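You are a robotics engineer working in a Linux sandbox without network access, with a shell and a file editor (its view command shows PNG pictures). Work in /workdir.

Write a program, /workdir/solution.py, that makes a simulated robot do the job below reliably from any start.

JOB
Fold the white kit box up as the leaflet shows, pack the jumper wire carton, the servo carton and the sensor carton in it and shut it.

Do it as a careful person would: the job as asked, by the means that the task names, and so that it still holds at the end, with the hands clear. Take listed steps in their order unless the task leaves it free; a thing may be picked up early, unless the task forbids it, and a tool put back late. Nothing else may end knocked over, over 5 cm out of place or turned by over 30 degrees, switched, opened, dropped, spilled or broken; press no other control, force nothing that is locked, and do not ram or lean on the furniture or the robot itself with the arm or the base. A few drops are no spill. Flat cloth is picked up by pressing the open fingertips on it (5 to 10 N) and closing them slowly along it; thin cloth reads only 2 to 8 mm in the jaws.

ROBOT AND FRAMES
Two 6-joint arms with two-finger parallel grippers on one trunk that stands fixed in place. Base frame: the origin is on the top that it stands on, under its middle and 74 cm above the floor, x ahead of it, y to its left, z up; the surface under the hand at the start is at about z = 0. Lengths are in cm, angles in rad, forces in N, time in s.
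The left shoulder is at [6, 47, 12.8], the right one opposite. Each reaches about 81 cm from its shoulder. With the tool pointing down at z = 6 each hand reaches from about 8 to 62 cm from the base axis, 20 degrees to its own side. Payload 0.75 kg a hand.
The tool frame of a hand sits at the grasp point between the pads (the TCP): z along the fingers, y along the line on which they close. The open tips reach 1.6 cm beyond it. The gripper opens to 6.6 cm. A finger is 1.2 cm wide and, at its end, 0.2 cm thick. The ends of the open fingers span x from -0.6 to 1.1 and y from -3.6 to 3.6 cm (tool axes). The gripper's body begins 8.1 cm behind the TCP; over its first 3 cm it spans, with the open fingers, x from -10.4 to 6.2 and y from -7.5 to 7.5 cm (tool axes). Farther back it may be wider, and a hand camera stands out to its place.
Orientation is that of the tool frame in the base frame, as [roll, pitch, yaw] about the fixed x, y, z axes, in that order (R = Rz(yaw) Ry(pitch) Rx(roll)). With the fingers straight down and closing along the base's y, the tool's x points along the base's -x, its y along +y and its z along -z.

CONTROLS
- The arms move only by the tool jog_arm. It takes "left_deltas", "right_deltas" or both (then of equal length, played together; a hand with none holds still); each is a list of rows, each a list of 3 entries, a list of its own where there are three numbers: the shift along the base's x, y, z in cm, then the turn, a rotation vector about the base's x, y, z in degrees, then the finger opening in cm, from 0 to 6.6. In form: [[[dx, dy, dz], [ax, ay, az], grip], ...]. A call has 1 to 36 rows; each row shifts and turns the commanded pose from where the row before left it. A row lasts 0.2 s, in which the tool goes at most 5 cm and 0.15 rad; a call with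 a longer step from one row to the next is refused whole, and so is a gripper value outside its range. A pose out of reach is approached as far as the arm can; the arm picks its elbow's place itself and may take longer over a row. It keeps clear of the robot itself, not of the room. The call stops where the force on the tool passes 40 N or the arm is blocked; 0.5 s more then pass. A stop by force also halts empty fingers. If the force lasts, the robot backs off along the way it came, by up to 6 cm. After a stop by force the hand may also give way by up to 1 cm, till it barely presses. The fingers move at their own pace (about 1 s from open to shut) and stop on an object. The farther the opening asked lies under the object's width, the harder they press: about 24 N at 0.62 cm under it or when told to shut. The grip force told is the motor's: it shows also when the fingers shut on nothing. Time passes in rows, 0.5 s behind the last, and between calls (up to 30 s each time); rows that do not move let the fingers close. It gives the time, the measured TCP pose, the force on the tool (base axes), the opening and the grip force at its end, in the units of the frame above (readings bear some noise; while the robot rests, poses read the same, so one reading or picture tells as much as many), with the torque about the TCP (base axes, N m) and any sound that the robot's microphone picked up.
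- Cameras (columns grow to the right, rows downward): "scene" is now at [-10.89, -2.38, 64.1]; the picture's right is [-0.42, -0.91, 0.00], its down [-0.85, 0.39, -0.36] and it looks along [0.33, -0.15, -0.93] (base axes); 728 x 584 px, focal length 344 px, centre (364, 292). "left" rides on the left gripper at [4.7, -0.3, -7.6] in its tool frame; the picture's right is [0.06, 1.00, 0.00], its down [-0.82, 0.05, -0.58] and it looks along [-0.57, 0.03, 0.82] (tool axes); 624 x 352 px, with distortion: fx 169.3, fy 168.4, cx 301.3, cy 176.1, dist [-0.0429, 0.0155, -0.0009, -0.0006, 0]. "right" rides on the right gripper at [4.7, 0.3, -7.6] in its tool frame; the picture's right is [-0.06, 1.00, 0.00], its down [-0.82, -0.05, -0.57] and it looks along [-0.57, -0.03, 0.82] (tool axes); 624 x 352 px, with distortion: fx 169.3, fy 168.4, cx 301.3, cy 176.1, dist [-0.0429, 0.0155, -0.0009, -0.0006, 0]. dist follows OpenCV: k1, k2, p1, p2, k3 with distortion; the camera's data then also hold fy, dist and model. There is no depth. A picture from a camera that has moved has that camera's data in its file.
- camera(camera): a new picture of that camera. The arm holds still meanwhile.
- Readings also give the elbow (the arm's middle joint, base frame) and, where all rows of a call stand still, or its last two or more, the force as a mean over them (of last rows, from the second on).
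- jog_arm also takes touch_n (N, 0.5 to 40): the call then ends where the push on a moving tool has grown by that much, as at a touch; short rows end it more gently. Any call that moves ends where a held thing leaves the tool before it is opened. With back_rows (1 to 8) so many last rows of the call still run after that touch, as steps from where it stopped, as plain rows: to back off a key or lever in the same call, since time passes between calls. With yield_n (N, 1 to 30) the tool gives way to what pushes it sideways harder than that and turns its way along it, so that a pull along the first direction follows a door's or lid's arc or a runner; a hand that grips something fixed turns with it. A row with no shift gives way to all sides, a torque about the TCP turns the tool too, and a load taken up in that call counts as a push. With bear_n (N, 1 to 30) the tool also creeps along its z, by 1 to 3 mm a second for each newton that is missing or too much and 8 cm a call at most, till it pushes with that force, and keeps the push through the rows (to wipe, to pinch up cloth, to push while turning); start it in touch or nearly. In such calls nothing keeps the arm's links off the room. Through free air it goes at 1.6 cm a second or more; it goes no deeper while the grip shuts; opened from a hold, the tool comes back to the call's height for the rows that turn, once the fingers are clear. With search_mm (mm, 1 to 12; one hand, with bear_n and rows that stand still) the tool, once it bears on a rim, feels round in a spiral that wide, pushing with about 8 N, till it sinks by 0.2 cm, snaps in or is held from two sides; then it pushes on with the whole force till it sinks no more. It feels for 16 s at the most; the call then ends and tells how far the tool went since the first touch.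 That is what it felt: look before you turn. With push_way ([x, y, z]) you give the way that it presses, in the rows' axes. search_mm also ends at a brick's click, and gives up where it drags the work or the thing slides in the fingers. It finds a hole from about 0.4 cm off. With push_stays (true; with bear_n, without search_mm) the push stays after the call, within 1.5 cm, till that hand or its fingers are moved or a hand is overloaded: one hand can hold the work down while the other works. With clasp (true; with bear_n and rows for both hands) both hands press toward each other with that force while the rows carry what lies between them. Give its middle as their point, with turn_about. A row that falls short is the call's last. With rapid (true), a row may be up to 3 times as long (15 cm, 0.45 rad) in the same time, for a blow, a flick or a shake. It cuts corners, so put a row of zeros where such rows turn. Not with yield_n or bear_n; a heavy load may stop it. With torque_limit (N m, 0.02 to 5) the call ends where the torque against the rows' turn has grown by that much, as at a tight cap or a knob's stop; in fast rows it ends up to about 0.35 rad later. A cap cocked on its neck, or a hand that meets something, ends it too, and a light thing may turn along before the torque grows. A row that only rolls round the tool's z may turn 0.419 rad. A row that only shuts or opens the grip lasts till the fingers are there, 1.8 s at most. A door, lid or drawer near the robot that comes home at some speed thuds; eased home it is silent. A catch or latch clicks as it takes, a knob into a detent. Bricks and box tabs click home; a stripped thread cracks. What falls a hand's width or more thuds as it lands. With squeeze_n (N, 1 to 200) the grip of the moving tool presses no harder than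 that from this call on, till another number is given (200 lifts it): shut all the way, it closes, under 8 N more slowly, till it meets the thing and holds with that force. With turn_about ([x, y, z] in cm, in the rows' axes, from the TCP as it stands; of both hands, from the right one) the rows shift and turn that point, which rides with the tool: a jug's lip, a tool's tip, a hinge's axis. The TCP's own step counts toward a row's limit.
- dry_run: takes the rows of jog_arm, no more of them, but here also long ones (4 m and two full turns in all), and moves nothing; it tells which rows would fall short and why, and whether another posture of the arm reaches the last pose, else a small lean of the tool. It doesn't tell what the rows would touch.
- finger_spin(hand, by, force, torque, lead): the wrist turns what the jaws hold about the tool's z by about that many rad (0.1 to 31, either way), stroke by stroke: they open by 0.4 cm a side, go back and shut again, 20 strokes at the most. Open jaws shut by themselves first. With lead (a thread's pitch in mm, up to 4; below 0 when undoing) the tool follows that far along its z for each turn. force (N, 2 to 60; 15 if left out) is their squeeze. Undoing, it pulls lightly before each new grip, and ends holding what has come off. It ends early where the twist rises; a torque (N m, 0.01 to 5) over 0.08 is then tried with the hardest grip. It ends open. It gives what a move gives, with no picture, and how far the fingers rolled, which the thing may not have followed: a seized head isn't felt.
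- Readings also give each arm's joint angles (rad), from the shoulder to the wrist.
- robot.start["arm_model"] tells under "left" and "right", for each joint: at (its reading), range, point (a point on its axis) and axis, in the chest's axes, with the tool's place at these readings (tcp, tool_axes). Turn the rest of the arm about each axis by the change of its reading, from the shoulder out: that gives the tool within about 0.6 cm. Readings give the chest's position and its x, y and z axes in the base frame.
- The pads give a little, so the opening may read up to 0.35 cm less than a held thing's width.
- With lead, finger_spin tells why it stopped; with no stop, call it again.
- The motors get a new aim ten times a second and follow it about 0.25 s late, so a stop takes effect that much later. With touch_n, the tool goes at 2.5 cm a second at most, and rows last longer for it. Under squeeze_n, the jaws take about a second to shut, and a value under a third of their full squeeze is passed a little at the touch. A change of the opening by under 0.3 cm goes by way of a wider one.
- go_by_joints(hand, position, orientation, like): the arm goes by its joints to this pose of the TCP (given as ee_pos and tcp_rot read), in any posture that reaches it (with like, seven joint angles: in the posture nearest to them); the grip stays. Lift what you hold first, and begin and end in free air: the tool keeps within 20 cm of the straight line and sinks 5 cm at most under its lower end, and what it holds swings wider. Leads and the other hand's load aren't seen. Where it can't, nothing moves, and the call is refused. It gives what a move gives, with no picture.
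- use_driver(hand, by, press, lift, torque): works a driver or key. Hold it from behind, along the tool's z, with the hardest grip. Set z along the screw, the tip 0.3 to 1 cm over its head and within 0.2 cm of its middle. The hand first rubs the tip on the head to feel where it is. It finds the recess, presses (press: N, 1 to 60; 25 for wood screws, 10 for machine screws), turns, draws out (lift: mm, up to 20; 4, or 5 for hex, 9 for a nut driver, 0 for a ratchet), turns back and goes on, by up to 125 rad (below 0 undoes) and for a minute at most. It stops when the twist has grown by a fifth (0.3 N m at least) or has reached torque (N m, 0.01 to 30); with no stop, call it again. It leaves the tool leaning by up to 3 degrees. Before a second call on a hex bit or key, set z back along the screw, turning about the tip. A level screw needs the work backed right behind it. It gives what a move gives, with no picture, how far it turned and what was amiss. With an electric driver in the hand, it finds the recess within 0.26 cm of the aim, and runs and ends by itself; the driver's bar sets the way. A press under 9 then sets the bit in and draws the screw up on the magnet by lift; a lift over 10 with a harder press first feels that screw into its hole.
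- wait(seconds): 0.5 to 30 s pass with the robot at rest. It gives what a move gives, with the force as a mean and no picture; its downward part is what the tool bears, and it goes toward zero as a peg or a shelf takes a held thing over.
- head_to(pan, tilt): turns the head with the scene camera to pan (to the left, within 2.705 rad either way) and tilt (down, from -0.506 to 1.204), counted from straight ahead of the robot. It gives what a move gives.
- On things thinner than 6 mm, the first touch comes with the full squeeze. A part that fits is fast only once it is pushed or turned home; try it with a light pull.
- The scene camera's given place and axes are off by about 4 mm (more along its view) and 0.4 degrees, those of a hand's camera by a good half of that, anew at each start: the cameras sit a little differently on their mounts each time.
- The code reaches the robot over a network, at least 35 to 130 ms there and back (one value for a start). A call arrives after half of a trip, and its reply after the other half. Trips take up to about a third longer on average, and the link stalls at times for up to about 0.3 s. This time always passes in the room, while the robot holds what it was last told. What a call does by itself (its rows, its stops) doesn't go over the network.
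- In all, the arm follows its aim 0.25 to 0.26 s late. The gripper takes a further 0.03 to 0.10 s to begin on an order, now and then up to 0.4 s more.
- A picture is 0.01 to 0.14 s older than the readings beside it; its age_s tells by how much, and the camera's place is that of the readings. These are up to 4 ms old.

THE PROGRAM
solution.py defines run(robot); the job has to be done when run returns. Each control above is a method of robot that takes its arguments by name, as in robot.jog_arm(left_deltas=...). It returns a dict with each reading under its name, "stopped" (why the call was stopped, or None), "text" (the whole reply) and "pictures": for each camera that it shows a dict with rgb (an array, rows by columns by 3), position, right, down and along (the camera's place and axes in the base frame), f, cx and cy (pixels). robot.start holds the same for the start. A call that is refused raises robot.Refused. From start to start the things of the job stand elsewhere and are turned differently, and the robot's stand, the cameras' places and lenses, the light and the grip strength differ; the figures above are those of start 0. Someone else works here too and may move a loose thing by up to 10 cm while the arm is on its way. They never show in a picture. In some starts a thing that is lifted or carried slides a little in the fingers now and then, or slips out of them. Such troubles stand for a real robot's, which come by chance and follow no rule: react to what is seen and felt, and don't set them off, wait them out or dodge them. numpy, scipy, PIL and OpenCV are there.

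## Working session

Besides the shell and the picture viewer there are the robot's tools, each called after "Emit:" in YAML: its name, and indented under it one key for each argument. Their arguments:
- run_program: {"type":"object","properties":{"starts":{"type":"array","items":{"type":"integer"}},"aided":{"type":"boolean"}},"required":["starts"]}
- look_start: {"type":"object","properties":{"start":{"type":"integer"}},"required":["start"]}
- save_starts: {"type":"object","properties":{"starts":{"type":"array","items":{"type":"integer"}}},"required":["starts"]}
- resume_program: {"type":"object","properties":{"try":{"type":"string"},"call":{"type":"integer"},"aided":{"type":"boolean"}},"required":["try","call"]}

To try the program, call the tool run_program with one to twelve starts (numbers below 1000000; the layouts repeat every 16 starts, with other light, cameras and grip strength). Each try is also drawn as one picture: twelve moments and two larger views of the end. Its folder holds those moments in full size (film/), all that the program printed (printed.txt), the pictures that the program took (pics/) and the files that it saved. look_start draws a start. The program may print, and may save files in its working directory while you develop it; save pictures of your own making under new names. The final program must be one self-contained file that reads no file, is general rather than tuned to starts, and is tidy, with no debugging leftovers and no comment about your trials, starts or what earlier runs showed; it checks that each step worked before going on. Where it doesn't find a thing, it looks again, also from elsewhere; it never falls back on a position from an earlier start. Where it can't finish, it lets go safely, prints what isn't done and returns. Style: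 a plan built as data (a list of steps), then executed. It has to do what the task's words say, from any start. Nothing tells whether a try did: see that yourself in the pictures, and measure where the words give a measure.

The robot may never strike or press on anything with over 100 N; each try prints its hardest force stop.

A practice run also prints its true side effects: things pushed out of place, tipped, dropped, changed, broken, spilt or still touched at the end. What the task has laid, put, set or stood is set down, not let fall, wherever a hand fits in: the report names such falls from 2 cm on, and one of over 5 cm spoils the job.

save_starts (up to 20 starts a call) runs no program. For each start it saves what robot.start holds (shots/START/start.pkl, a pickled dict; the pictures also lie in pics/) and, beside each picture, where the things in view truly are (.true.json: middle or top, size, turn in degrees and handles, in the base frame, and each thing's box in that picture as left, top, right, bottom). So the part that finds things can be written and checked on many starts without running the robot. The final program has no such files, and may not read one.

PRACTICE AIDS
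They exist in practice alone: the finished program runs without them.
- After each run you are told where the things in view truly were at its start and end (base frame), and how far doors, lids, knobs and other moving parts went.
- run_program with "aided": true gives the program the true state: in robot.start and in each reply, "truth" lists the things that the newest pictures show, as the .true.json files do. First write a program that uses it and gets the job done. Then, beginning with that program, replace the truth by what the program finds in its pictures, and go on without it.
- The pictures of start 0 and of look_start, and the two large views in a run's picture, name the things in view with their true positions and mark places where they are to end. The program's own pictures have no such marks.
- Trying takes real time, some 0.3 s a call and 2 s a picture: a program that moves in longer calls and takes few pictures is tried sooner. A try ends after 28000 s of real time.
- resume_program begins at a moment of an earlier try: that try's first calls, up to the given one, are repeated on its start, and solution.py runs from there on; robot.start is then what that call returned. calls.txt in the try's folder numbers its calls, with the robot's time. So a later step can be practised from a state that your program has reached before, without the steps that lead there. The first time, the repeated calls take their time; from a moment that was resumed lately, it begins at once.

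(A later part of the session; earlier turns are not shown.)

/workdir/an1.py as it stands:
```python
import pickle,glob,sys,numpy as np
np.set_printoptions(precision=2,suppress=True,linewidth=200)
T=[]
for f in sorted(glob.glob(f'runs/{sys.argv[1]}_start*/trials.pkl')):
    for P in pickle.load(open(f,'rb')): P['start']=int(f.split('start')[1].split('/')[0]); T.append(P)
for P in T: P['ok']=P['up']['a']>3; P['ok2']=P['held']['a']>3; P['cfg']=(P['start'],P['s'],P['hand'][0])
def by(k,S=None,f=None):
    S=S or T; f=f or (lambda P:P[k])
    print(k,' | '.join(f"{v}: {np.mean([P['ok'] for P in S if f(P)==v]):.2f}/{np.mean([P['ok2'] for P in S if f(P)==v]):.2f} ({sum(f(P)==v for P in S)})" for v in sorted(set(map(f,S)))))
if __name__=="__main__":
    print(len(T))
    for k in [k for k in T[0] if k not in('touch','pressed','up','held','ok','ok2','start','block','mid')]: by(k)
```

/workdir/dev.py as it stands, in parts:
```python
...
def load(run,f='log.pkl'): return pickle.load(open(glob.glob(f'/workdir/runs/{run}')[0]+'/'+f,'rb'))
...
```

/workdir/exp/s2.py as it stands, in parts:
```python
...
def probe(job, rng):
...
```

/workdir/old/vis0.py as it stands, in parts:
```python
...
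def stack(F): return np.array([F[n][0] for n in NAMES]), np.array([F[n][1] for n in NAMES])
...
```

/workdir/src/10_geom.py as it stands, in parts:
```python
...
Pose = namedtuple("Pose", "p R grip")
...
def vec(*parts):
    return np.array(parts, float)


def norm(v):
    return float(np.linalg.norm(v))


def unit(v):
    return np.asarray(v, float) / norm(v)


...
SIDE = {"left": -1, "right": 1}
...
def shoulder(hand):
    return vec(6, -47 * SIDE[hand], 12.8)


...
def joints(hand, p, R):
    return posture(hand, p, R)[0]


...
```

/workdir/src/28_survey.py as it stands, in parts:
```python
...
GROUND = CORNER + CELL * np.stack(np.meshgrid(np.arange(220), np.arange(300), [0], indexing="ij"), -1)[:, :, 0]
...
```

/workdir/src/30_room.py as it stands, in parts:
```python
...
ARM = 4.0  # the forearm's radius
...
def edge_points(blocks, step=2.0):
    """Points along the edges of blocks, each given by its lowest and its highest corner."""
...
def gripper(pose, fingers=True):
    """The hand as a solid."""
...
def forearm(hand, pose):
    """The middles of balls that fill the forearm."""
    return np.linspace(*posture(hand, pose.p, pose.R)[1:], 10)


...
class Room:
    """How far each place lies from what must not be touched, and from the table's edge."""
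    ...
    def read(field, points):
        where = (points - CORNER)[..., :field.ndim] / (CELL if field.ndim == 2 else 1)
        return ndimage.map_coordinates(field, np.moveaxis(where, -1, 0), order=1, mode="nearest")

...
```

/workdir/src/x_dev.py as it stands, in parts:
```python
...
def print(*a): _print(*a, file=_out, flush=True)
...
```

Emit:
run_program:
  starts: [0,11,13,4,7,12]
  aided: true

```text
start 0: the program ran to its end; ended at 520 s after 378 calls; force stops 0; side effects: pack box is still touched; picture: runs/071_start0/film.png
truly, at the start (base frame, cm): white kit box middle [19.4, 6.6, 0.2], turned 23.0 degrees; jumper wire carton middle [11.9, -18.2, 0.9], turned -110.0 degrees; white kit box inside top [19.3, 6.7, 0.3], turned 23.0 degrees; servo carton middle [0.5, -18.0, 1.0], turned -83.0 degrees; sensor carton middle [7.7, -30.9, 1.0], turned -67.0 degrees; white kit box right front ear middle [34.6, 0.9, 0.2], turned to -0.0 degrees (shut 90.0, open 0.0); white kit box front wall middle [23.9, -3.7, 0.2], turned to -0.0 degrees (shut 90.0, open 0.0); white kit box wall top middle [25.0, -6.4, 0.2], turned to -0.0 degrees (shut 90.0, open 0.0); white kit box inner wall middle [26.1, -9.0, 0.2], turned to -0.0 degrees (shut 90.0, open 0.0); white kit box right side middle [30.1, 11.3, 0.2], turned to 0.0 degrees (shut 90.0, open 0.0); label printer power button middle [48.1, -40.2, 8.3], slid to -0.0 (shut 0.0, open 0.2); white kit box left front ear middle [13.1, -8.4, 0.2], turned to -0.0 degrees (shut 90.0, open 0.0); white kit box left side middle [8.6, 1.9, 0.2], turned to 0.0 degrees (shut 90.0, open 0.0); white kit box right back ear middle [25.6, 21.5, 0.2], turned to 0.0 degrees (shut 90.0, open 0.0);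 white kit box back wall middle [14.9, 16.9, 0.2], turned to -0.0 degrees (shut 90.0, open 0.0); box leaflet middle [44.9, 23.8, 13.3], turned -84.0 degrees
truly, at the end (base frame, cm): white kit box middle [22.9, -11.7, 0.2], turned 10.0 degrees; jumper wire carton middle [33.9, -47.5, 0.9], turned -110.0 degrees; white kit box inside top [22.9, -11.5, 0.3], turned 10.0 degrees; servo carton middle [42.7, -50.9, 1.0], turned -82.0 degrees; sensor carton middle [7.7, -30.9, 1.0], turned -67.0 degrees; white kit box left side middle [11.4, -13.6, 0.2], turned to 0.0 degrees (shut 90.0, open 0.0); white kit box right side middle [34.5, -9.7, 0.2], turned to 0.2 degrees (shut 90.0, open 0.0); white kit box left back ear middle [9.5, -2.6, 0.2], turned to 0.2 degrees (shut 90.0, open 0.0); white kit box back wall middle [21.1, -0.6, 0.2], turned to 0.0 degrees (shut 90.0, open 0.0); white kit box left front ear middle [13.3, -24.7, 0.2], turned to 0.1 degrees (shut 90.0, open 0.0); white kit box right back ear middle [32.6, 1.3, 0.2], turned to 0.2 degrees (shut 90.0, open 0.0); white kit box front wall middle [24.8, -22.7, 0.2], turned to 0.1 degrees (shut 90.0, open 0.0); white kit box right front ear middle [36.4, -20.8, 0.2], turned to 0.2 degrees (shut 90.0, open 0.0); white kit box wall top middle [25.3, -25.6, 0.2], turned to -0.0 degrees (shut 90.0, open 0.0); white kit box inner wall middle [25.8, -28.4, 0.2], turned to -0.0 degrees (shut 90.0, open 0.0); white kit box lid middle [19.3, 10.0, 0.2], turned to -0.0 degrees (shut 90.0, open 0.0)
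truly, parts that move: white kit box right front ear turns from 90 (shut) to 0 (open) degrees: -0 at the start, -0 to 0.2 on the way, 0.2 at the end; white kit box front wall turns from 90 (shut) to 0 (open) degrees: -0 at the start, -0 to 0.1 on the way, 0.1 at the end; white kit box wall top turns from 90 (shut) to 0 (open) degrees: -0 at the start, -0 to -0 on the way, -0 at the end; white kit box inner wall turns from 90 (shut) to 0 (open) degrees: -0 at the start, -0 to -0 on the way, -0 at the end; white kit box right side turns from 90 (shut) to 0 (open) degrees: 0 at the start, -0.1 to 9.8 on the way, 0.2 at the end; label printer power button slides from 0 (shut) to 2 (open) mm: -0 at the start, -0 to -0 on the way, -0 at the end; white kit box left front ear turns from 90 (shut) to 0 (open) degrees: -0 at the start, -0 to 0.1 on the way, 0.1 at the end; white kit box left side turns from 90 (shut) to 0 (open) degrees: 0 at the start, -0.1 to 9.2 on the way, 0 at the end

start 11: the program ran to its end; ended at 526 s after 428 calls; force stops 0; side effects: pack box is still touched; picture: runs/071_start11/film.png
truly, at the start (base frame, cm): white kit box middle [21.5, -9.0, 0.2], turned 169.0 degrees; jumper wire carton middle [17.0, 19.0, 0.9], turned 63.0 degrees; white kit box inside top [21.5, -9.2, 0.3], turned 169.0 degrees; servo carton middle [33.4, 22.4, 1.0], turned -151.0 degrees; sensor carton middle [0.1, 13.8, 1.0], turned 147.0 degrees; white kit box left side middle [33.0, -11.2, 0.2], turned to 0.0 degrees (shut 90.0, open 0.0); white kit box left front ear middle [35.1, -0.2, 0.2], turned to -0.0 degrees (shut 90.0, open 0.0); white kit box left back ear middle [30.9, -22.2, 0.2], turned to 0.0 degrees (shut 90.0, open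 0.0); white kit box front wall middle [23.6, 2.0, 0.2], turned to -0.0 degrees (shut 90.0, open 0.0); white kit box wall top middle [24.2, 4.8, 0.2], turned to -0.0 degrees (shut 90.0, open 0.0); white kit box back wall middle [19.4, -20.0, 0.2], turned to -0.0 degrees (shut 90.0, open 0.0); white kit box inner wall middle [24.7, 7.6, 0.2], turned to -0.0 degrees (shut 90.0, open 0.0); white kit box right side middle [10.0, -6.8, 0.2], turned to 0.0 degrees (shut 90.0, open 0.0); white kit box left lid wing middle [27.8, -32.9, 0.2], turned to 0.0 degrees (shut 90.0, open 0.0); white kit box right front ear middle [12.2, 4.3, 0.2], turned to -0.0 degrees (shut 90.0, open 0.0); white kit box lid middle [17.4, -30.5, 0.2], turned to 0.0 degrees (shut 90.0, open 0.0)
truly, at the end (base frame, cm): white kit box middle [21.8, -10.2, 0.2], turned 166.0 degrees; jumper wire carton middle [17.0, 19.0, 0.9], turned 63.0 degrees; white kit box inside top [21.8, -10.3, 0.3], turned 166.0 degrees; servo carton middle [33.4, 22.4, 1.0], turned -151.0 degrees; sensor carton middle [0.1, 13.8, 1.0], turned 147.0 degrees; white kit box left side middle [33.2, -13.0, 0.2], turned to -0.0 degrees (shut 90.0, open 0.0); white kit box right side middle [10.4, -7.3, 0.2], turned to 0.2 degrees (shut 90.0, open 0.0); white kit box left front ear middle [35.9, -2.1, 0.2], turned to 0.0 degrees (shut 90.0, open 0.0); white kit box right front ear middle [13.2, 3.6, 0.2], turned to 0.0 degrees (shut 90.0, open 0.0); white kit box front wall middle [24.5, 0.7, 0.2], turned to 0.0 degrees (shut 90.0, open 0.0); white kit box left back ear middle [30.4, -23.8, 0.2], turned to 0.1 degrees (shut 90.0, open 0.0); white kit box right back ear middle [7.7, -18.2, 0.2], turned to 0.1 degrees (shut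 90.0, open 0.0); white kit box back wall middle [19.1, -21.1, 0.2], turned to 0.0 degrees (shut 90.0, open 0.0); white kit box wall top middle [25.2, 3.5, 0.2], turned to -0.0 degrees (shut 90.0, open 0.0); white kit box inner wall middle [25.9, 6.3, 0.2], turned to -0.0 degrees (shut 90.0, open 0.0); white kit box left lid wing middle [26.8, -34.4, 0.2], turned to 0.0 degrees (shut 90.0, open 0.0)
truly, parts that move: white kit box left side turns from 90 (shut) to 0 (open) degrees: 0 at the start, 0 to 11.9 on the way, -0 at the end; white kit box left front ear turns from 90 (shut) to 0 (open) degrees: -0 at the start, -0 to -0 on the way, 0 at the end; white kit box left back ear turns from 90 (shut) to 0 (open) degrees: 0 at the start, 0 to 0.1 on the way, 0.1 at the end; white kit box front wall turns from 90 (shut) to 0 (open) degrees: -0 at the start, -0 to 0.1 on the way, 0 at the end; white kit box wall top turns from 90 (shut) to 0 (open) degrees: -0 at the start, -0 to -0 on the way, -0 at the end; white kit box back wall turns from 90 (shut) to 0 (open) degrees: -0 at the start, -0 to 0.1 on the way, 0 at the end; white kit box inner wall turns from 90 (shut) to 0 (open) degrees: -0 at the start, -0 to -0 on the way, -0 at the end; white kit box right side turns from 90 (shut) to 0 (open) degrees: 0 at the start, -0.1 to 12.5 on the way, 0.2 at the end

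start 13: the program ran to its end; ended at 530 s after 369 calls; force stops 0; side effects: pack box is still touched; picture: runs/071_start13/film.png
truly, at the start (base frame, cm): white kit box middle [18.2, 14.4, 0.2], turned -1.0 degrees; jumper wire carton middle [11.3, -16.4, 0.9], turned -61.0 degrees; white kit box inside top [18.2, 14.6, 0.3], turned -1.0 degrees; servo carton middle [1.3, -18.0, 1.0], turned -139.0 degrees; sensor carton middle [31.7, -15.8, 1.0], turned 161.0 degrees; box leaflet middle [48.7, 17.8, 13.3], turned -70.0 degrees; white kit box right side middle [29.9, 14.3, 0.2], turned to 0.0 degrees (shut 90.0, open 0.0); white kit box right front ear middle [29.8, 3.0, 0.2], turned to -0.0 degrees (shut 90.0, open 0.0); white kit box inner wall middle [18.0, -2.5, 0.2], turned to -0.0 degrees (shut 90.0, open 0.0); white kit box right back ear middle [30.1, 25.5, 0.2], turned to 0.0 degrees (shut 90.0, open 0.0); white kit box front wall middle [18.1, 3.2, 0.2], turned to -0.0 degrees (shut 90.0, open 0.0); white kit box wall top middle [18.0, 0.3, 0.2], turned to -0.0 degrees (shut 90.0, open 0.0); white kit box back wall middle [18.4, 25.7, 0.2], turned to -0.0 degrees (shut 90.0, open 0.0); label printer power button middle [48.1, -40.2, 8.3], slid to -0.0 (shut 0.0, open 0.2); white kit box right lid wing middle [29.2, 36.6, 0.2], turned to 0.0 degrees (shut 90.0, open 0.0); white kit box left side middle [6.5, 14.6, 0.2], turned to 0.0 degrees (shut 90.0, open 0.0)
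truly, at the end (base frame, cm): white kit box middle [16.6, 19.1, 0.2], turned 1.0 degrees; jumper wire carton middle [11.3, -16.4, 0.9], turned -61.0 degrees; white kit box inside top [16.6, 19.3, 0.3], turned 1.0 degrees; servo carton middle [1.3, -18.0, 1.0], turned -139.0 degrees; sensor carton middle [31.7, -15.8, 1.0], turned 161.0 degrees; white kit box left side middle [4.9, 19.0, 0.2], turned to 0.0 degrees (shut 90.0, open 0.0); white kit box right side middle [28.3, 19.2, 0.2], turned to 0.2 degrees (shut 90.0, open 0.0); white kit box left front ear middle [5.0, 7.7, 0.2], turned to 0.0 degrees (shut 90.0, open 0.0); white kit box front wall middle [16.7, 7.9, 0.2], turned to 0.1 degrees (shut 90.0, open 0.0); white kit box right front ear middle [28.4, 8.0, 0.2], turned to 0.0 degrees (shut 90.0, open 0.0); white kit box left back ear middle [4.8, 30.2, 0.2], turned to 0.1 degrees (shut 90.0, open 0.0); white kit box back wall middle [16.5, 30.3, 0.2], turned to 0.0 degrees (shut 90.0, open 0.0); white kit box right back ear middle [28.2, 30.4, 0.2], turned to 0.2 degrees (shut 90.0, open 0.0); white kit box wall top middle [16.8, 5.0, 0.2], turned to 0.0 degrees (shut 90.0, open 0.0); white kit box inner wall middle [16.8, 2.2, 0.2], turned to -0.0 degrees (shut 90.0, open 0.0); white kit box left lid wing middle [5.7, 41.3, 0.2], turned to 0.0 degrees (shut 90.0, open 0.0)
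truly, parts that move: white kit box right side turns from 90 (shut) to 0 (open) degrees: 0 at the start, 0 to 11.1 on the way, 0.2 at the end; white kit box right front ear turns from 90 (shut) to 0 (open) degrees: -0 at the start, -0 to -0 on the way, 0 at the end; white kit box inner wall turns from 90 (shut) to 0 (open) degrees: -0 at the start, -0 to -0 on the way, -0 at the end; white kit box right back ear turns from 90 (shut) to 0 (open) degrees: 0 at the start, 0 to 0.2 on the way, 0.2 at the end; white kit box front wall turns from 90 (shut) to 0 (open) degrees: -0 at the start, -0 to 0.1 on the way, 0.1 at the end; white kit box wall top turns from 90 (shut) to 0 (open) degrees: -0 at the start, -0 to -0 on the way, 0 at the end; white kit box back wall turns from 90 (shut) to 0 (open) degrees: -0 at the start, -0 to 0.1 on the way, 0 at the end; label printer power button slides from 0 (shut) to 2 (open) mm: -0 at the start, -0 to -0 on the way, -0 at the end

start 4: the program ran to its end; ended at 523 s after 350 calls; force stops 0; side effects: pack box is still touched; picture: runs/071_start4/film.png
truly, at the start (base frame, cm): white kit box middle [11.0, -17.4, 0.2], turned 172.0 degrees; jumper wire carton middle [14.4, 15.8, 0.9], turned -82.0 degrees; white kit box inside top [11.0, -17.6, 0.3], turned 172.0 degrees; servo carton middle [23.2, 10.0, 1.0], turned -98.0 degrees; sensor carton middle [0.9, 11.0, 1.0], turned 93.0 degrees; white kit box left side middle [22.6, -19.1, 0.2], turned to 0.0 degrees (shut 90.0, open 0.0); white kit box left front ear middle [24.2, -7.9, 0.2], turned to -0.0 degrees (shut 90.0, open 0.0); white kit box left back ear middle [21.0, -30.1, 0.2], turned to 0.0 degrees (shut 90.0, open 0.0); white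 kit box inner wall middle [13.4, -0.6, 0.2], turned to -0.0 degrees (shut 90.0, open 0.0); white kit box front wall middle [12.6, -6.3, 0.2], turned to -0.0 degrees (shut 90.0, open 0.0); white kit box wall top middle [13.0, -3.4, 0.2], turned to -0.0 degrees (shut 90.0, open 0.0); white kit box back wall middle [9.4, -28.5, 0.2], turned to -0.0 degrees (shut 90.0, open 0.0); white kit box left lid wing middle [18.4, -40.9, 0.2], turned to 0.0 degrees (shut 90.0, open 0.0); white kit box lid middle [7.9, -39.1, 0.2], turned to 0.0 degrees (shut 90.0, open 0.0); white kit box right side middle [-0.6, -15.7, 0.2], turned to 0.0 degrees (shut 90.0, open 0.0); white kit box right front ear middle [1.0, -4.6, 0.2], turned to -0.0 degrees (shut 90.0, open 0.0)
truly, at the end (base frame, cm): white kit box middle [14.5, -16.6, 0.2], turned 168.0 degrees; jumper wire carton middle [14.4, 15.8, 0.9], turned -82.0 degrees; white kit box inside top [14.4, -16.8, 0.3], turned 168.0 degrees; servo carton middle [23.2, 10.0, 1.0], turned -98.0 degrees; sensor carton middle [0.9, 11.0, 1.0], turned 93.0 degrees; white kit box left side middle [26.0, -19.0, 0.2], turned to 0.0 degrees (shut 90.0, open 0.0); white kit box right side middle [3.0, -14.2, 0.2], turned to 0.2 degrees (shut 90.0, open 0.0); white kit box left back ear middle [23.6, -29.9, 0.2], turned to 0.1 degrees (shut 90.0, open 0.0); white kit box right back ear middle [0.7, -25.1, 0.2], turned to 0.1 degrees (shut 90.0, open 0.0); white kit box back wall middle [12.2, -27.6, 0.2], turned to 0.1 degrees (shut 90.0, open 0.0); white kit box right front ear middle [5.3, -3.2, 0.2], turned to -0.0 degrees (shut 90.0, open 0.0); white kit box front wall middle [16.8, -5.6, 0.2], turned to 0.0 degrees (shut 90.0, open 0.0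); white kit box left front ear middle [28.2, -8.0, 0.2], turned to 0.1 degrees (shut 90.0, open 0.0); white kit box wall top middle [17.4, -2.8, 0.2], turned to 0.0 degrees (shut 90.0, open 0.0); white kit box left lid wing middle [20.4, -40.6, 0.2], turned to 0.1 degrees (shut 90.0, open 0.0); white kit box lid middle [10.0, -38.1, 0.2], turned to -0.1 degrees (shut 90.0, open 0.0)
truly, parts that move: white kit box left side turns from 90 (shut) to 0 (open) degrees: 0 at the start, -0.1 to 11 on the way, 0 at the end; white kit box left front ear turns from 90 (shut) to 0 (open) degrees: -0 at the start, -0 to 0.1 on the way, 0.1 at the end; white kit box left back ear turns from 90 (shut) to 0 (open) degrees: 0 at the start, 0 to 0.1 on the way, 0.1 at the end; white kit box inner wall turns from 90 (shut) to 0 (open) degrees: -0 at the start, -0 to -0 on the way, 0 at the end; white kit box front wall turns from 90 (shut) to 0 (open) degrees: -0 at the start, -0 to 0.2 on the way, 0 at the end; white kit box wall top turns from 90 (shut) to 0 (open) degrees: -0 at the start, -0 to -0 on the way, 0 at the end; white kit box back wall turns from 90 (shut) to 0 (open) degrees: -0 at the start, -0 to 0.1 on the way, 0.1 at the end; white kit box left lid wing turns from 90 (shut) to 0 (open) degrees: 0 at the start, 0 to 0.1 on the way, 0.1 at the end

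start 7: the program ran to its end; ended at 484 s after 367 calls; force stops 0; side effects: pack box is still touched; picture: runs/071_start7/film.png
truly, at the start (base frame, cm): white kit box middle [17.9, 11.6, 0.2], turned 4.0 degrees; jumper wire carton middle [17.7, -15.2, 0.9], turned -75.0 degrees; white kit box inside top [17.9, 11.8, 0.3], turned 4.0 degrees; servo carton middle [28.2, -17.9, 1.0], turned 138.0 degrees; sensor carton middle [1.0, -11.7, 1.0], turned 171.0 degrees; white kit box right side middle [29.6, 12.4, 0.2], turned to 0.0 degrees (shut 90.0, open 0.0); box leaflet middle [52.1, 13.6, 13.3], turned -103.0 degrees; white kit box right front ear middle [30.4, 1.2, 0.2], turned to -0.0 degrees (shut 90.0, open 0.0); white kit box right back ear middle [28.9, 23.5, 0.2], turned to 0.0 degrees (shut 90.0, open 0.0); white kit box front wall middle [18.7, 0.4, 0.2], turned to -0.0 degrees (shut 90.0, open 0.0); white kit box wall top middle [18.9, -2.5, 0.2], turned to -0.0 degrees (shut 90.0, open 0.0); white kit box inner wall middle [19.1, -5.3, 0.2], turned to -0.0 degrees (shut 90.0, open 0.0); white kit box back wall middle [17.2, 22.8, 0.2], turned to -0.0 degrees (shut 90.0, open 0.0); white kit box right lid wing middle [27.1, 34.5, 0.2], turned to 0.0 degrees (shut 90.0, open 0.0); white kit box left side middle [6.2, 10.8, 0.2], turned to 0.0 degrees (shut 90.0, open 0.0); white kit box left front ear middle [7.0, -0.4, 0.2], turned to -0.0 degrees (shut 90.0, open 0.0)
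truly, at the end (base frame, cm): white kit box middle [20.4, 16.0, 0.2], turned 10.0 degrees; jumper wire carton middle [32.0, -47.1, 0.9], turned -75.0 degrees; white kit box inside top [20.4, 16.2, 0.3], turned 10.0 degrees; servo carton middle [28.2, -17.9, 1.0], turned 138.0 degrees; sensor carton middle [1.0, -11.7, 1.0], turned 171.0 degrees; white kit box right side middle [32.0, 18.0, 0.2], turned to 0.0 degrees (shut 90.0, open 0.0); white kit box front wall middle [22.3, 5.0, 0.2], turned to 0.0 degrees (shut 90.0, open 0.0); white kit box right front ear middle [33.9, 6.9, 0.2], turned to 0.0 degrees (shut 90.0, open 0.0); white kit box back wall middle [18.5, 27.1, 0.2], turned to 0.0 degrees (shut 90.0, open 0.0); white kit box right back ear middle [30.1, 29.0, 0.2], turned to 0.3 degrees (shut 90.0, open 0.0); white kit box wall top middle [22.8, 2.1, 0.2], turned to -0.0 degrees (shut 90.0, open 0.0); white kit box inner wall middle [23.3, -0.7, 0.2], turned to -0.0 degrees (shut 90.0, open 0.0); white kit box left side middle [8.9, 14.1, 0.2], turned to 0.2 degrees (shut 90.0, open 0.0); white kit box left front ear middle [10.8, 3.0, 0.2], turned to -0.0 degrees (shut 90.0, open 0.0); white kit box left back ear middle [7.0, 25.1, 0.2], turned to 0.2 degrees (shut 90.0, open 0.0); white kit box lid middle [16.7, 37.6, 0.2], turned to -0.0 degrees (shut 90.0, open 0.0)
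truly, parts that move: white kit box right side turns from 90 (shut) to 0 (open) degrees: 0 at the start, -0.1 to 11.7 on the way, 0 at the end; white kit box right front ear turns from 90 (shut) to 0 (open) degrees: -0 at the start, -0 to 0.1 on the way, 0 at the end; white kit box right back ear turns from 90 (shut) to 0 (open) degrees: 0 at the start, 0 to 0.3 on the way, 0.3 at the end; white kit box front wall turns from 90 (shut) to 0 (open) degrees: -0 at the start, -0 to 0.1 on the way, 0 at the end; white kit box wall top turns from 90 (shut) to 0 (open) degrees: -0 at the start, -0 to -0 on the way, -0 at the end; white kit box inner wall turns from 90 (shut) to 0 (open) degrees: -0 at the start, -0 to -0 on the way, -0 at the end; white kit box back wall turns from 90 (shut) to 0 (open) degrees: -0 at the start, -0 to 0.1 on the way, 0 at the end; white kit box right lid wing turns from 90 (shut) to 0 (open) degrees: 0 at the start, 0 to 0.1 on the way, 0.1 at the end

start 12: the program ran to its end; ended at 528 s after 436 calls; force stops 0; side effects: pack box is still touched; picture: runs/071_start12/film.png
truly, at the start (base frame, cm): white kit box middle [23.5, -13.5, 0.2], turned 177.0 degrees; jumper wire carton middle [20.2, 21.8, 0.9], turned 170.0 degrees; white kit box inside top [23.5, -13.6, 0.3], turned 177.0 degrees; servo carton middle [29.6, 11.6, 1.0], turned 106.0 degrees; sensor carton middle [-0.1, 14.7, 1.0], turned 62.0 degrees; white kit box front wall middle [24.1, -2.3, 0.2], turned to -0.0 degrees (shut 90.0, open 0.0); white kit box left side middle [35.2, -14.0, 0.2], turned to 0.0 degrees (shut 90.0, open 0.0); white kit box left front ear middle [35.8, -2.8, 0.2], turned to -0.0 degrees (shut 90.0, open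 0.0); white kit box wall top middle [24.2, 0.6, 0.2], turned to -0.0 degrees (shut 90.0, open 0.0); white kit box inner wall middle [24.3, 3.5, 0.2], turned to -0.0 degrees (shut 90.0, open 0.0); white kit box right side middle [11.8, -12.9, 0.2], turned to 0.0 degrees (shut 90.0, open 0.0); white kit box right front ear middle [12.4, -1.7, 0.2], turned to -0.0 degrees (shut 90.0, open 0.0); white kit box back wall middle [23.0, -24.7, 0.2], turned to -0.0 degrees (shut 90.0, open 0.0); white kit box left back ear middle [34.7, -25.2, 0.2], turned to 0.0 degrees (shut 90.0, open 0.0); white kit box right back ear middle [11.3, -24.1, 0.2], turned to 0.0 degrees (shut 90.0, open 0.0); white kit box lid middle [22.5, -35.4, 0.2], turned to 0.0 degrees (shut 90.0, open 0.0)
truly, at the end (base frame, cm): white kit box middle [19.9, -15.2, 0.2], turned 172.0 degrees; jumper wire carton middle [20.2, 21.8, 0.9], turned 170.0 degrees; white kit box inside top [19.9, -15.4, 0.3], turned 172.0 degrees; servo carton middle [29.6, 11.6, 1.0], turned 106.0 degrees; sensor carton middle [-0.1, 14.7, 1.0], turned 62.0 degrees; white kit box left side middle [31.5, -16.9, 0.2], turned to 0.0 degrees (shut 90.0, open 0.0); white kit box right side middle [8.3, -13.5, 0.2], turned to 0.2 degrees (shut 90.0, open 0.0); white kit box left back ear middle [29.9, -27.9, 0.2], turned to 0.2 degrees (shut 90.0, open 0.0); white kit box back wall middle [18.3, -26.3, 0.2], turned to 0.1 degrees (shut 90.0, open 0.0); white kit box right back ear middle [6.8, -24.6, 0.2], turned to 0.2 degrees (shut 90.0, open 0.0); white kit box left front ear middle [33.1, -5.7, 0.2], turned to -0.0 degrees (shut 90.0, open 0.0); white kit box front wall middle [21.5, -4.1, 0.2], turned to 0.0 degrees (shut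 90.0, open 0.0); white kit box right front ear middle [10.0, -2.4, 0.2], turned to 0.1 degrees (shut 90.0, open 0.0); white kit box wall top middle [21.9, -1.2, 0.2], turned to -0.0 degrees (shut 90.0, open 0.0); white kit box left lid wing middle [27.3, -38.8, 0.2], turned to 0.0 degrees (shut 90.0, open 0.0); white kit box lid middle [16.8, -36.9, 0.2], turned to -0.1 degrees (shut 90.0, open 0.0)
truly, parts that move: white kit box front wall turns from 90 (shut) to 0 (open) degrees: -0 at the start, -0 to 0.1 on the way, 0 at the end; white kit box left side turns from 90 (shut) to 0 (open) degrees: 0 at the start, -0.1 to 10.8 on the way, 0 at the end; white kit box left front ear turns from 90 (shut) to 0 (open) degrees: -0 at the start, -0 to 0.1 on the way, -0 at the end; white kit box wall top turns from 90 (shut) to 0 (open) degrees: -0 at the start, -0 to -0 on the way, -0 at the end; white kit box inner wall turns from 90 (shut) to 0 (open) degrees: -0 at the start, -0 to -0 on the way, -0 at the end; white kit box right side turns from 90 (shut) to 0 (open) degrees: 0 at the start, 0 to 11.9 on the way, 0.2 at the end; white kit box right front ear turns from 90 (shut) to 0 (open) degrees: -0 at the start, -0 to 0.1 on the way, 0.1 at the end; white kit box back wall turns from 90 (shut) to 0 (open) degrees: -0 at the start, -0 to 0.1 on the way, 0.1 at the end
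```

```bash
cd /workdir; python3 an1.py 071; cat > t.py <<'E'
import sys; sys.argv=['','071']
from an1 import *
for r in(0,9,18): by(f'down r{r}',[P for P in T if P['roll']==r],lambda P:P['down'])
for r in(4.5,7): by(f'down l{r}',[P for P in T if P['lean']==r],lambda P:P['down'])
by('dz',T,lambda P:round((P['pressed']['tip'][2]-P['touch']['tip'][2])*25)/25)
by('Fz',T,lambda P:round((P['pressed']['F'][2])/5)*5)
by('Fu',T,lambda P:round((P['pressed']['F'][0])/4)*4)
by('u',T,lambda P:round((P['pressed']['tip'][0])*10)/10)
by('lean real',T,lambda P:round(-np.degrees(np.arcsin(P['pressed']['R'][0,2]))*P['s']))
by('along real',T,lambda P:round(np.degrees(np.arcsin(P['pressed']['R'][1,2]))*2)/2)
by('a',T,lambda P:P['pressed']['a'])
import pickle,glob
for f in glob.glob('runs/071_start0/probe.pkl'):
    for h,p,t in pickle.load(open(f,'rb'))[:5]: print(len(p),t[:420])
E
python3 t.py; grep -h -i "trouble\|!\|Error" runs/071_start*/out.txt | cut -c1-190
```

```text
195
s -1: 0.76/0.05 (58) | 1: 0.80/0.07 (137)
hand left: 0.86/0.05 (59) | right: 0.76/0.07 (136)
lean 4.5: 0.82/0.11 (91) | 7: 0.76/0.03 (104)
pre 7: 0.65/0.08 (88) | 10: 0.91/0.06 (107)
down 0: 0.84/0.08 (64) | 7: 0.77/0.09 (64) | 14: 0.76/0.03 (67)
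roll 0: 1.00/0.19 (67) | 9: 0.91/0.00 (58) | 18: 0.49/0.00 (70)
arc (0.7, 2, 5, 11): 0.76/0.08 (104) | (2, 5, 11): 0.82/0.05 (91)
cfg (0, -1, 'r'): 0.80/0.00 (15) | (0, 1, 'r'): 0.69/0.00 (16) | (4, 1, 'r'): 0.88/0.00 (17) | (7, 1, 'l'): 0.91/0.06 (32) | (11, -1, 'r'): 0.81/0.19 (16) | (11, 1, 'r'): 0.69/0.21 (29) | (12, -1, 'r'): 0.75/0.00 (16) | (12, 1, 'r'): 0.74/0.04 (27) | (13, -1, 'l'): 0.64/0.00 (11) | (13, 1, 'l'): 0.94/0.06 (16)
down r0 0: 1.00/0.22 (23) | 7: 1.00/0.29 (21) | 14: 1.00/0.09 (23)
down r9 0: 0.95/0.00 (19) | 7: 0.91/0.00 (22) | 14: 0.88/0.00 (17)
down r18 0: 0.59/0.00 (22) | 7: 0.38/0.00 (21) | 14: 0.48/0.00 (27)
down l4.5 0: 0.86/0.14 (36) | 7: 0.81/0.15 (27) | 14: 0.79/0.04 (28)
down l7 0: 0.82/0.00 (28) | 7: 0.73/0.05 (37) | 14: 0.74/0.03 (39)
dz -0.16: 0.00/0.00 (1) | -0.12: 0.75/0.00 (4) | -0.08: 0.80/0.20 (5) | -0.04: 0.65/0.04 (26) | 0.0: 0.80/0.07 (121) | 0.04: 0.87/0.03 (31) | 0.08: 1.00/0.25 (4) | 0.12: 0.67/0.00 (3)
Fz -5: 0.86/0.11 (35) | 0: 0.83/0.08 (63) | 5: 0.70/0.06 (54) | 10: 0.76/0.00 (25) | 15: 0.73/0.00 (11) | 20: 1.00/0.00 (5) | 25: 1.00/0.50 (2)
Fu 8: 0.62/0.00 (13) | 12: 0.69/0.06 (49) | 16: 0.84/0.10 (82) | 20: 0.89/0.05 (44) | 24: 0.50/0.00 (6) | 28: 1.00/0.00 (1)
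u -0.2: 1.00/0.25 (4) | -0.1: 0.79/0.08 (131) | 0.0: 0.79/0.02 (58) | 0.1: 1.00/0.00 (1) | 0.2: 0.00/0.00 (1)
lean real 4: 0.77/0.08 (26) | 5: 0.85/0.12 (65) | 7: 0.76/0.03 (104)
along real -0.5: 0.81/0.04 (52) | 0.0: 0.81/0.09 (129) | 0.5: 0.57/0.00 (14)
a -0.1: 1.00/0.00 (1) | -0.0: 0.79/0.06 (157) | 0.1: 0.75/0.05 (20) | 0.2: 0.86/0.14 (7) | 0.3: 1.00/0.00 (2) | 0.5: 1.00/0.00 (1) | 0.6: 0.67/0.00 (3) | 0.7: 1.00/0.00 (1) | 0.9: 1.00/1.00 (1) | 1.0: 1.00/0.00 (1) | 2.4: 0.00/0.00 (1)
33 left hand would fall short: row 19, 20, 21, 22, 23, 24, 25, 26, 27, 28, 29, 30, 31, 32, 33 (row 19: the arm would meet the robot's body; short by 0.4 cm and 0.0 rad; no clear posture reaches the last pose from here)
33 right hand would fall short: row 20, 21, 22, 23, 24, 25, 26, 27, 28, 29, 30, 31, 32, 33 (row 20: the arm would meet the robot's body; short by 0.4 cm and 0.0 rad; no clear posture reaches the last pose from here)
33 left hand would fall short: row 24, 25, 26, 27, 28, 29, 30, 31, 32, 33 (row 24: the arm would meet the robot's body; short by 0.4 cm and 0.0 rad; no clear posture reaches the last pose from here)
33 right hand would fall short: row 32, 33 (row 32: the arm would meet the robot's body; short by 0.4 cm and 0.0 rad; no clear posture reaches the last pose from here)
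33 left hand would fall short: row 20, 21, 22, 23, 24, 25, 26, 27, 28, 29, 30, 31, 32, 33 (row 20: the arm would meet the robot's body; short by 0.6 cm and 0.0 rad; no clear posture reaches the last pose from here)
trouble the box won't go where it should
   ! 246.9 ["left hand out of reach, approached as far as the arm can: row 17 (row 17: the arm would meet the robot's body;"]
   ! 249.8 ["left hand out of reach, approached as far as the arm can: row 2 (row 2: the arm would meet the robot's body; s"]
   ! 251.5 ["left hand out of reach, approached as far as the arm can: row 1 (row 1: the arm would meet the robot's body; s"]
trouble the left hand can't reach where it has to go
trouble the left hand can't reach where it has to go
```

```bash
cd /workdir
cat > an2.py <<'E'
from dev import *
D=[]
for f in glob.glob('runs/071_start*/probe.pkl'):
    for h,ps,t in pickle.load(open(f,'rb')):
        ps=[Pose(*p) for p in ps]; m=re.search(r'\(row (\d+): ([^;]*); short by ([\d.]+)',t)
        D.append((h,ps,int(m[1])-1 if m else None,m[2] if m else t[:40],float(m[3]) if m else 0))
if __name__=="__main__":
    print(Counter(d[3] for d in D)); R=Room(np.ones(GROUND.shape[:2],bool),np.zeros(GROUND.shape[:2]))
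    rows=[]
    for h,ps,k,why,sh in D:
        k_=len(ps)-1 if k is None else k
        if k_<2: print('early',why); continue
        p=ps[k_]; pts=gripper(p).points; d=R.read(R.space,pts); i=d.argmin(); arm=forearm(h,p); da=R.read(R.space,arm)-ARM
        trunk=abs(ps[-1].p[1])<20
        rows.append((trunk,k is not None,d.min()+sh,da.min(),*(pts[i]-(0 if trunk else shoulder(h)*(1,1,0)))*(1,SIDE[h],1),*((pts[i]-p.p)@p.R),p.grip))
    rows=np.array(rows)
    for tr in(0,1):
        r=rows[(rows[:,0]==tr)&(rows[:,1]==1)]; print('trunk' if tr else 'base',len(r),'pct',np.percentile(np.minimum(r[:,2],r[:,3]),[0,10,25,50,75,90,100]))
        print(r[np.argsort(-np.minimum(r[:,2],r[:,3]))][:36:2,2:].round(1))
        r=rows[(rows[:,0]==tr)&(rows[:,1]==0)]; print('never',len(r),np.sort(r[:,2]).round(1))
E
python3 an2.py
```

```text
Counter({"the arm would meet the robot's body": 181, 'joint 6 at its end (1 is at the shoulder)': 29, 'every row is in reach': 5, 'the arm is stretched': 1})
early joint 6 at its end (1 is at the shoulder)
early joint 6 at its end (1 is at the shoulder)
early joint 6 at its end (1 is at the shoulder)
early joint 6 at its end (1 is at the shoulder)
early joint 6 at its end (1 is at the shoulder)
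early joint 6 at its end (1 is at the shoulder)
early joint 6 at its end (1 is at the shoulder)
early joint 6 at its end (1 is at the shoulder)
early joint 6 at its end (1 is at the shoulder)
early joint 6 at its end (1 is at the shoulder)
early joint 6 at its end (1 is at the shoulder)
early joint 6 at its end (1 is at the shoulder)
early joint 6 at its end (1 is at the shoulder)
early the arm is stretched
early joint 6 at its end (1 is at the shoulder)
early joint 6 at its end (1 is at the shoulder)
early joint 6 at its end (1 is at the shoulder)
early joint 6 at its end (1 is at the shoulder)
early joint 6 at its end (1 is at the shoulder)
early joint 6 at its end (1 is at the shoulder)
early joint 6 at its end (1 is at the shoulder)
early joint 6 at its end (1 is at the shoulder)
early joint 6 at its end (1 is at the shoulder)
early joint 6 at its end (1 is at the shoulder)
early joint 6 at its end (1 is at the shoulder)
early joint 6 at its end (1 is at the shoulder)
early joint 6 at its end (1 is at the shoulder)
early joint 6 at its end (1 is at the shoulder)
early joint 6 at its end (1 is at the shoulder)
early joint 6 at its end (1 is at the shoulder)
base 131 pct [-2.64 -0.83  0.27  1.3   2.21  3.11  5.13]
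[[  5.1  12.4  10.7   6.4  12.4   3.    2.7  -2.3   0. ]
 [  3.7   4.9   8.8  -3.3  10.6   3.   -7.5 -10.1   0. ]
 [  3.6  10.6   2.7   9.1  17.6   6.2   2.   -7.3   0. ]
 [  3.4   6.7   9.1   0.1  12.2   3.   -7.5 -10.1   0. ]
 [  3.2   3.6   8.8   5.6  10.4   6.2   0.   -9.8   6.6]
 [  3.2   6.6   7.1   8.2  18.  -10.5  -2.3 -14.8   0. ]
 [  3.2   8.    8.9  -1.4  14.7   3.   -7.5 -10.1   0. ]
 [  3.    5.8   0.4   8.2  12.2   3.    7.5 -10.1   0. ]
 [  2.9   7.   10.4  -1.1   4.7   1.9   5.2  -0.    6.6]
 [  2.7   7.8   7.7   5.4  12.8  -3.    7.5  -7.6   0. ]
 [  2.7   6.9  10.4   1.6   4.6   1.9   5.2   0.    6.6]
 [  2.6   7.3   5.2   7.6  11.    3.   -7.5  -7.6   0. ]
 [  2.6   7.9  -1.7  11.4   4.6   1.9  -5.2   0.    6.6]
 [  2.5   7.3  11.4   1.2   4.6   1.9   5.2  -0.    6.6]
 [  2.4   6.3   7.4  -0.3  14.9   3.    7.5 -10.1   0. ]
 [  2.3   6.4   7.4   4.9  14.7  -3.   -7.5 -10.1   6.6]
 [  2.3   6.8  -0.7  10.4   4.4   3.   -6.   -2.3   6.6]
 [  2.1  10.3  11.7  -1.7   3.1  -1.6   1.9  -0.    0. ]]
never 0 []
trunk 50 pct [-2.24 -0.9  -0.67 -0.29  0.24  0.58  1.33]
[[  1.3   6.3  -1.3  -3.3  13.    3.    7.5  -7.6   0. ]
 [  0.9   5.4   2.7   0.2   9.7   3.   -7.5  -7.6   0. ]
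 [  0.6   9.4   2.3  -4.3   3.9  -0.3   3.7   1.6   6.6]
 [  0.5   5.    2.6  -2.7   4.4  -2.7   6.   -2.3   6.6]
 [  0.4   4.    1.5  -1.4  11.2 -10.5   2.3 -14.8   0. ]
 [  0.3   4.9   1.9  -3.3   4.4  -2.7   6.   -2.3   6.6]
 [  0.3   5.    2.3   1.5  10.5  -3.   -7.5 -10.1   6.6]
 [  0.2   6.9   2.5   0.7   9.7   3.    7.5  -7.6   0. ]
 [  0.1   4.6   0.5  -4.1   4.4  -2.7  -6.   -2.3   6.6]
 [  0.    3.3  -1.8  -2.4  11.2   3.    7.5 -10.1   0. ]
 [  0.    6.2   2.9  -2.8   2.9  -1.6   1.9   0.    0. ]
 [ -0.1   7.3  -1.2  -1.2  17.4 -10.5  -0.   -9.7   6.6]
 [ -0.2   6.7   1.   -1.5  12.2   3.   -7.5  -7.6   6.6]
 [ -0.4  10.7   3.6  -1.3   2.8  -1.6  -5.2  -0.    6.6]
 [ -0.5   4.2  -0.8  -0.6  16.5  -0.    7.5  -7.6   6.6]
 [ -0.5   8.4   1.4   0.4  10.4 -10.5  -2.3  -9.7   0. ]
 [ -0.5   5.   -0.7   1.3  14.3  -8.    2.3  -9.7   0. ]
 [ -0.6   4.4   2.    0.4   9.4   6.2  -2.   -7.3   6.6]]
never 5 [-0.9 -0.7 -0.5  0.3  1. ]
```

```bash
cd /workdir; cat > t.py <<'E'
from an2 import *
from scipy.optimize import differential_evolution as de
C=[]
for h,ps,k,why,sh in D:
    if k and k>1 and 'body' in why and abs(ps[-1].p[1])>20:
        p=ps[k]; back=unit(ps[k-1].p-p.p); p=p._replace(p=p.p+back*sh); g=gripper(p); pts=edge_points(g.blocks,1.5)@p.R.T+p.p
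        q=joints(h,p.p,p.R); C.append(((pts-shoulder(h)*(1,1,0))*(1,SIDE[h],1),q,(g.points-shoulder(h)*(1,1,0))*(1,SIDE[h],1)))
def box(P,lo,hi):
    o=np.maximum(lo-P,P-hi); return np.linalg.norm(np.maximum(o,0),axis=-1)+np.minimum(o.max(-1),0)
def cyl(P,r,h,x=0):
    o=np.stack([np.hypot(P[...,0]-x,P[...,1])-r,P[...,2]-h],-1); return np.linalg.norm(np.maximum(o,0),axis=-1)+np.minimum(o.max(-1),0)
P=np.array([c[2] for c in C])
M={'cyl3':(lambda v:np.minimum(np.minimum(cyl(P,v[0],v[1]),cyl(P,v[2],v[3])),cyl(P,v[4],99)),[(5,16),(0,9),(5,14),(5,25),(3,12)]),
'boxcyl':(lambda v:np.minimum(box(P,vec(-20,-v[1],-9),vec(v[0],v[1],v[2])),cyl(P,v[3],v[4])),[(5,16),(5,16),(0,10),(5,14),(5,35)]),
'box2':(lambda v:np.minimum(box(P,vec(-20,-v[1],-9),vec(v[0],v[1],v[2])),box(P,vec(-20,-v[4],-9),vec(v[3],v[4],v[5]))),[(5,16),(5,16),(0,10),(4,14),(4,14),(5,35)])}
for n,(f,b) in M.items():
    r=de(lambda v:np.abs(f(v).min(1)).clip(max=2).mean(),b,seed=1,maxiter=60,popsize=12,tol=1e-3); e=f(r.x).min(1); print(n,r.x.round(1),round(r.fun,2),np.percentile(e,[0,5,25,50,75,90,95,100]))
    d=f(r.x)
    if n=='boxcyl':
        for i in np.argsort(-e)[:6]: print(e[i].round(1),P[i,d[i].argmin()].round(1),C[i][1].round(2))
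E
python3 t.py
```

```text
cyl3 [16.   0.3 10.2  9.7  5. ] 0.57 [-2.15 -0.93 -0.28 -0.    0.5   1.57  2.28  2.77]
boxcyl [16.  15.1  0.5  9.3 11.9] 0.58 [-2.46 -1.48 -0.26  0.    0.42  1.22  1.81  3.16]
3.2 [11.9 -3.6 11.9] [-0.07 -0.64  2.58  0.    1.2   1.56]
3.1 [11.2  5.2 10. ] [ 0.56 -0.06  2.34 -0.17  1.6  -0.01]
2.2 [ 5.7  9.9 12.7] [ 1.38 -0.51  2.53 -0.09  1.33 -1.27]
2.1 [10.7  3.7 11.9] [ 0.43 -0.64  2.58 -0.    1.2   2.07]
2.1 [ 4.6  8.4 14. ] [ 1.16 -0.25  2.55  0.1   1.16 -1.48]
2.1 [ 3.5 10.8 11.9] [ 1.46 -0.66  2.59 -0.    1.21 -1.33]
box2 [ 7.4  9.8  9.6  9.5  5.4 12.2] 0.58 [-2.92 -1.13 -0.34 -0.    0.36  1.16  1.57  2.39]
```

```bash
cd /workdir; grep -n "ear" runs/069_start13/out.txt | head -3; awk '/== the .* ear/{p=1} p' runs/069_start13/out.txt | grep -v "find\|leads" | cut -c1-175 | sed 's/the force on the tool passed its limit//; s/(the readings.*//' | head -64
```

```text
71:plan the near side room 1.5 move [ 4. 10.  7.] legs [6]
78:plan the near side room 1.5 move [0. 0. 0.] legs []
79:== the near side worth=1.8 hinge=[-9.15  0.    0.15] yaw=90 lean=26 hand=left
== the near back ear worth=2.5 flip=1 hand=left
   look#318 r 42/364 bad=0.01 d=[ 0.1 -0.1  0.1] err(0.34,-0.44,0.3) Sr+6
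   look#321 l 169/421 bad=0.01 d=[-0.1  0.1  0.2] err(0.19,-0.40,0.5) Sr+6
   look#323 l 166/414 bad=0.01 d=[-0.   0.1 -0. ] err(0.15,-0.27,0.5) Sr+6 Sl+3
#324 629s pinched (16.1,20.5,-1.0,t0)   |l [-11.61  11.83   2.91] F=[0 1 6] g=0.21
#327 658s top (16.0,20.5,0.0,t0) bl=151  |l [-7.23  4.79  3.01] F=[-1  5  1] g=0.19
   look#333 s 357/509 bad=0.01 d=[-0.  -0.2 -0. ] err(0.24,-0.24,0.5) Sr+6
#333 679s located (16.0,20.3,-1.0,t0) bl=90 
plan the far back ear room 2.1 move [0. 0. 0.] legs []
== the far back ear worth=2.5 flip=1 hand=left
   look#335 r 36/330 bad=0.00 d=[ 0.1 -0.1 -0. ] err(0.33,-0.34,0.5) Sr+6
   look#338 l 95/401 bad=0.01 d=[-0.1  0.2  0. ] err(0.12,-0.46,0.5) Sr+6 br-6
   look#340 l 90/407 bad=0.01 d=[-0.   0.  -0.1] err(0.09,-0.43,0.4) Sr+6 br-6
#341 700s pinched (16.0,20.6,-1.0,t0) br=-49  |l [11.97 10.98  3.26] F=[-3 -1  5] g=0.22
#344 730s top (16.2,20.5,-1.0,t0) br=151  |l [7.51 5.22 3.2 ] F=[0 7 7] g=0.20
   look#349 s 380/467 bad=0.01 d=[ 0.1 -0.2 -0.2] err(0.16,-0.29,0.2) 
#349 744s located (16.1,20.3,-1.0,t0) br=91 
plan the far front ear room 2.2 move [ -8.  -6. -14.] legs [6]
   look#351 l 117/289 bad=0.01 d=[-0.  -0.  -0.2] err(0.12,-0.33,0.0) 
#352 754s pinched (15.9,20.3,-1.0,t0)   |l [ 8.98 -0.11  2.8 ] F=[ 1 -2  9] g=0.17
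#353 758s carried (8.2,14.5,-15.0,t0)   |l [ 1.04 -8.29  2.93] F=[-3 12 -1] g=0.17
   look#356 s 338/485 bad=0.01 d=[ 0.1  0.2 -0.2] err(0.25,-0.32,0.0) 
#356 764s located (8.1,14.5,-15.0,t0)  
plan the far front ear room 2.1 move [0. 0. 0.] legs []
== the far front ear worth=2.5 flip=1 hand=right
   look#358 l 61/315 bad=0.00 d=[ 0.  -0.   0.4] err(0.26,-0.34,0.4) 
   look#362 r 117/447 bad=0.02 d=[ 0.  -0.1 -0.3] err(0.17,-0.24,0.1) 
   look#364 r 132/444 bad=0.02 d=[-0.   0.   0.1] err(0.15,-0.23,0.2) 
#365 786s pinched (8.2,14.3,-15.0,t0)   |r [ 11.94 -11.18   3.08] F=[1 5 7] g=0.16
#368 815s top (8.2,14.2,-15.0,t0) fr=151  |r [ 7.22 -4.91  3.04] F=[ 0 -1  5] g=0.17
   look#373 s 335/474 bad=0.01 d=[-0.  -0.  -0.2] err(0.23,-0.24,-0.0) 
#373 830s located (8.1,14.3,-15.0,t0) fr=90 
plan the near front ear room 2.4 move [14. -2. 49.] legs [10]
   look#375 l 72/203 bad=0.01 d=[ 0.1  0.  -0.1] err(0.37,-0.24,-0.1) 
#376 841s pinched (8.3,14.3,-15.0,t0)   |l [-9.18  0.23  2.82] F=[-1  2  6] g=0.18
#377 847s carried (22.3,12.1,34.0,t0)   |l [ 7.88 -5.15  2.97] F=[-4  9  0] g=0.18
   look#380 s 393/445 bad=0.01 d=[ 0.3 -0.2  0.2] err(0.19,-0.23,0.2) 
#380 852s located (22.4,12.1,34.0,t0)  
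plan the near front ear room 2.4 move [0. 0. 0.] legs []
== the near front ear worth=2.4 flip=-1 hand=right
   look#382 l 75/280 bad=0.00 d=[-0.1  0.1 -0.3] err(0.12,-0.17,-0.1) 
   look#386 r 60/112 bad=0.01 d=[ 0.1 -0.3  0.2] err(0.19,-0.38,0.2) fl-19
Trouble with the near front ear: the right hand can't reach where it has to go.
#386 866s trouble (22.4,12.0,34.0,t0)   |l [ 3.31 11.79  0.43] F=[-1  7 13] g=0.02 |r [-11.49 -11.25   7.09] F=[4 2 6] g=4.60
   look#391 s 383/483 bad=0.01 d=[ 0.   0.2 -0. ] err(0.24,-0.22,0.2) Sl-23 fl+4
#391 882s located (22.4,12.0,34.0,t0)  
plan the near front ear room 2.4 move [0. 0. 0.] legs []
== the near front ear worth=2.4 flip=-1 hand=right
   look#393 l 63/289 bad=0.01 d=[ 0.1 -0.  -0.1] err(0.31,-0.25,0.1) Sl-23 fl+4
   look#398 r 49/126 bad=0.13 d=[ 0.1 -0.3  0.1] err(0.19,-0.31,0.2) Sl-23 fl-24
   look#401 r 45/105 bad=0.12 d=[ 0.  -0.1  0. ] err(0.21,-0.42,0.2) Sl-23 fl-24
#402 913s pinched (22.6,11.8,34.0,t0) Sl=82 fl=-28  |r [-13.69 -10.31   1.49] F=[1 1 5] g=0.00
Trouble with the near front ear: the fingers have missed the card.
#402 913s last trouble (22.6,11.8,34.0,t0)   |l [ 3.18 11.67  0.43] F=[-1  4 16] g=0.02 |r [-13.69 -10.31   1.49] F=[1 1 5] g=0.00
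Traceback (most recent call last):
  File "solution.py", line 2085, in attempt
    step.do(job, *ways)
  File "solution.py", line 1785, in do
    job.pinch(hand, self.pose(job.site, way, start, 4.6, job.box.folds[side]))
  File "solution.py", line 1225, in pinch
    raise Trouble("the fingers have missed the card")
<run_path>.Trouble: the fingers have missed the card

During handling of the above exception, another exception occurred:
```

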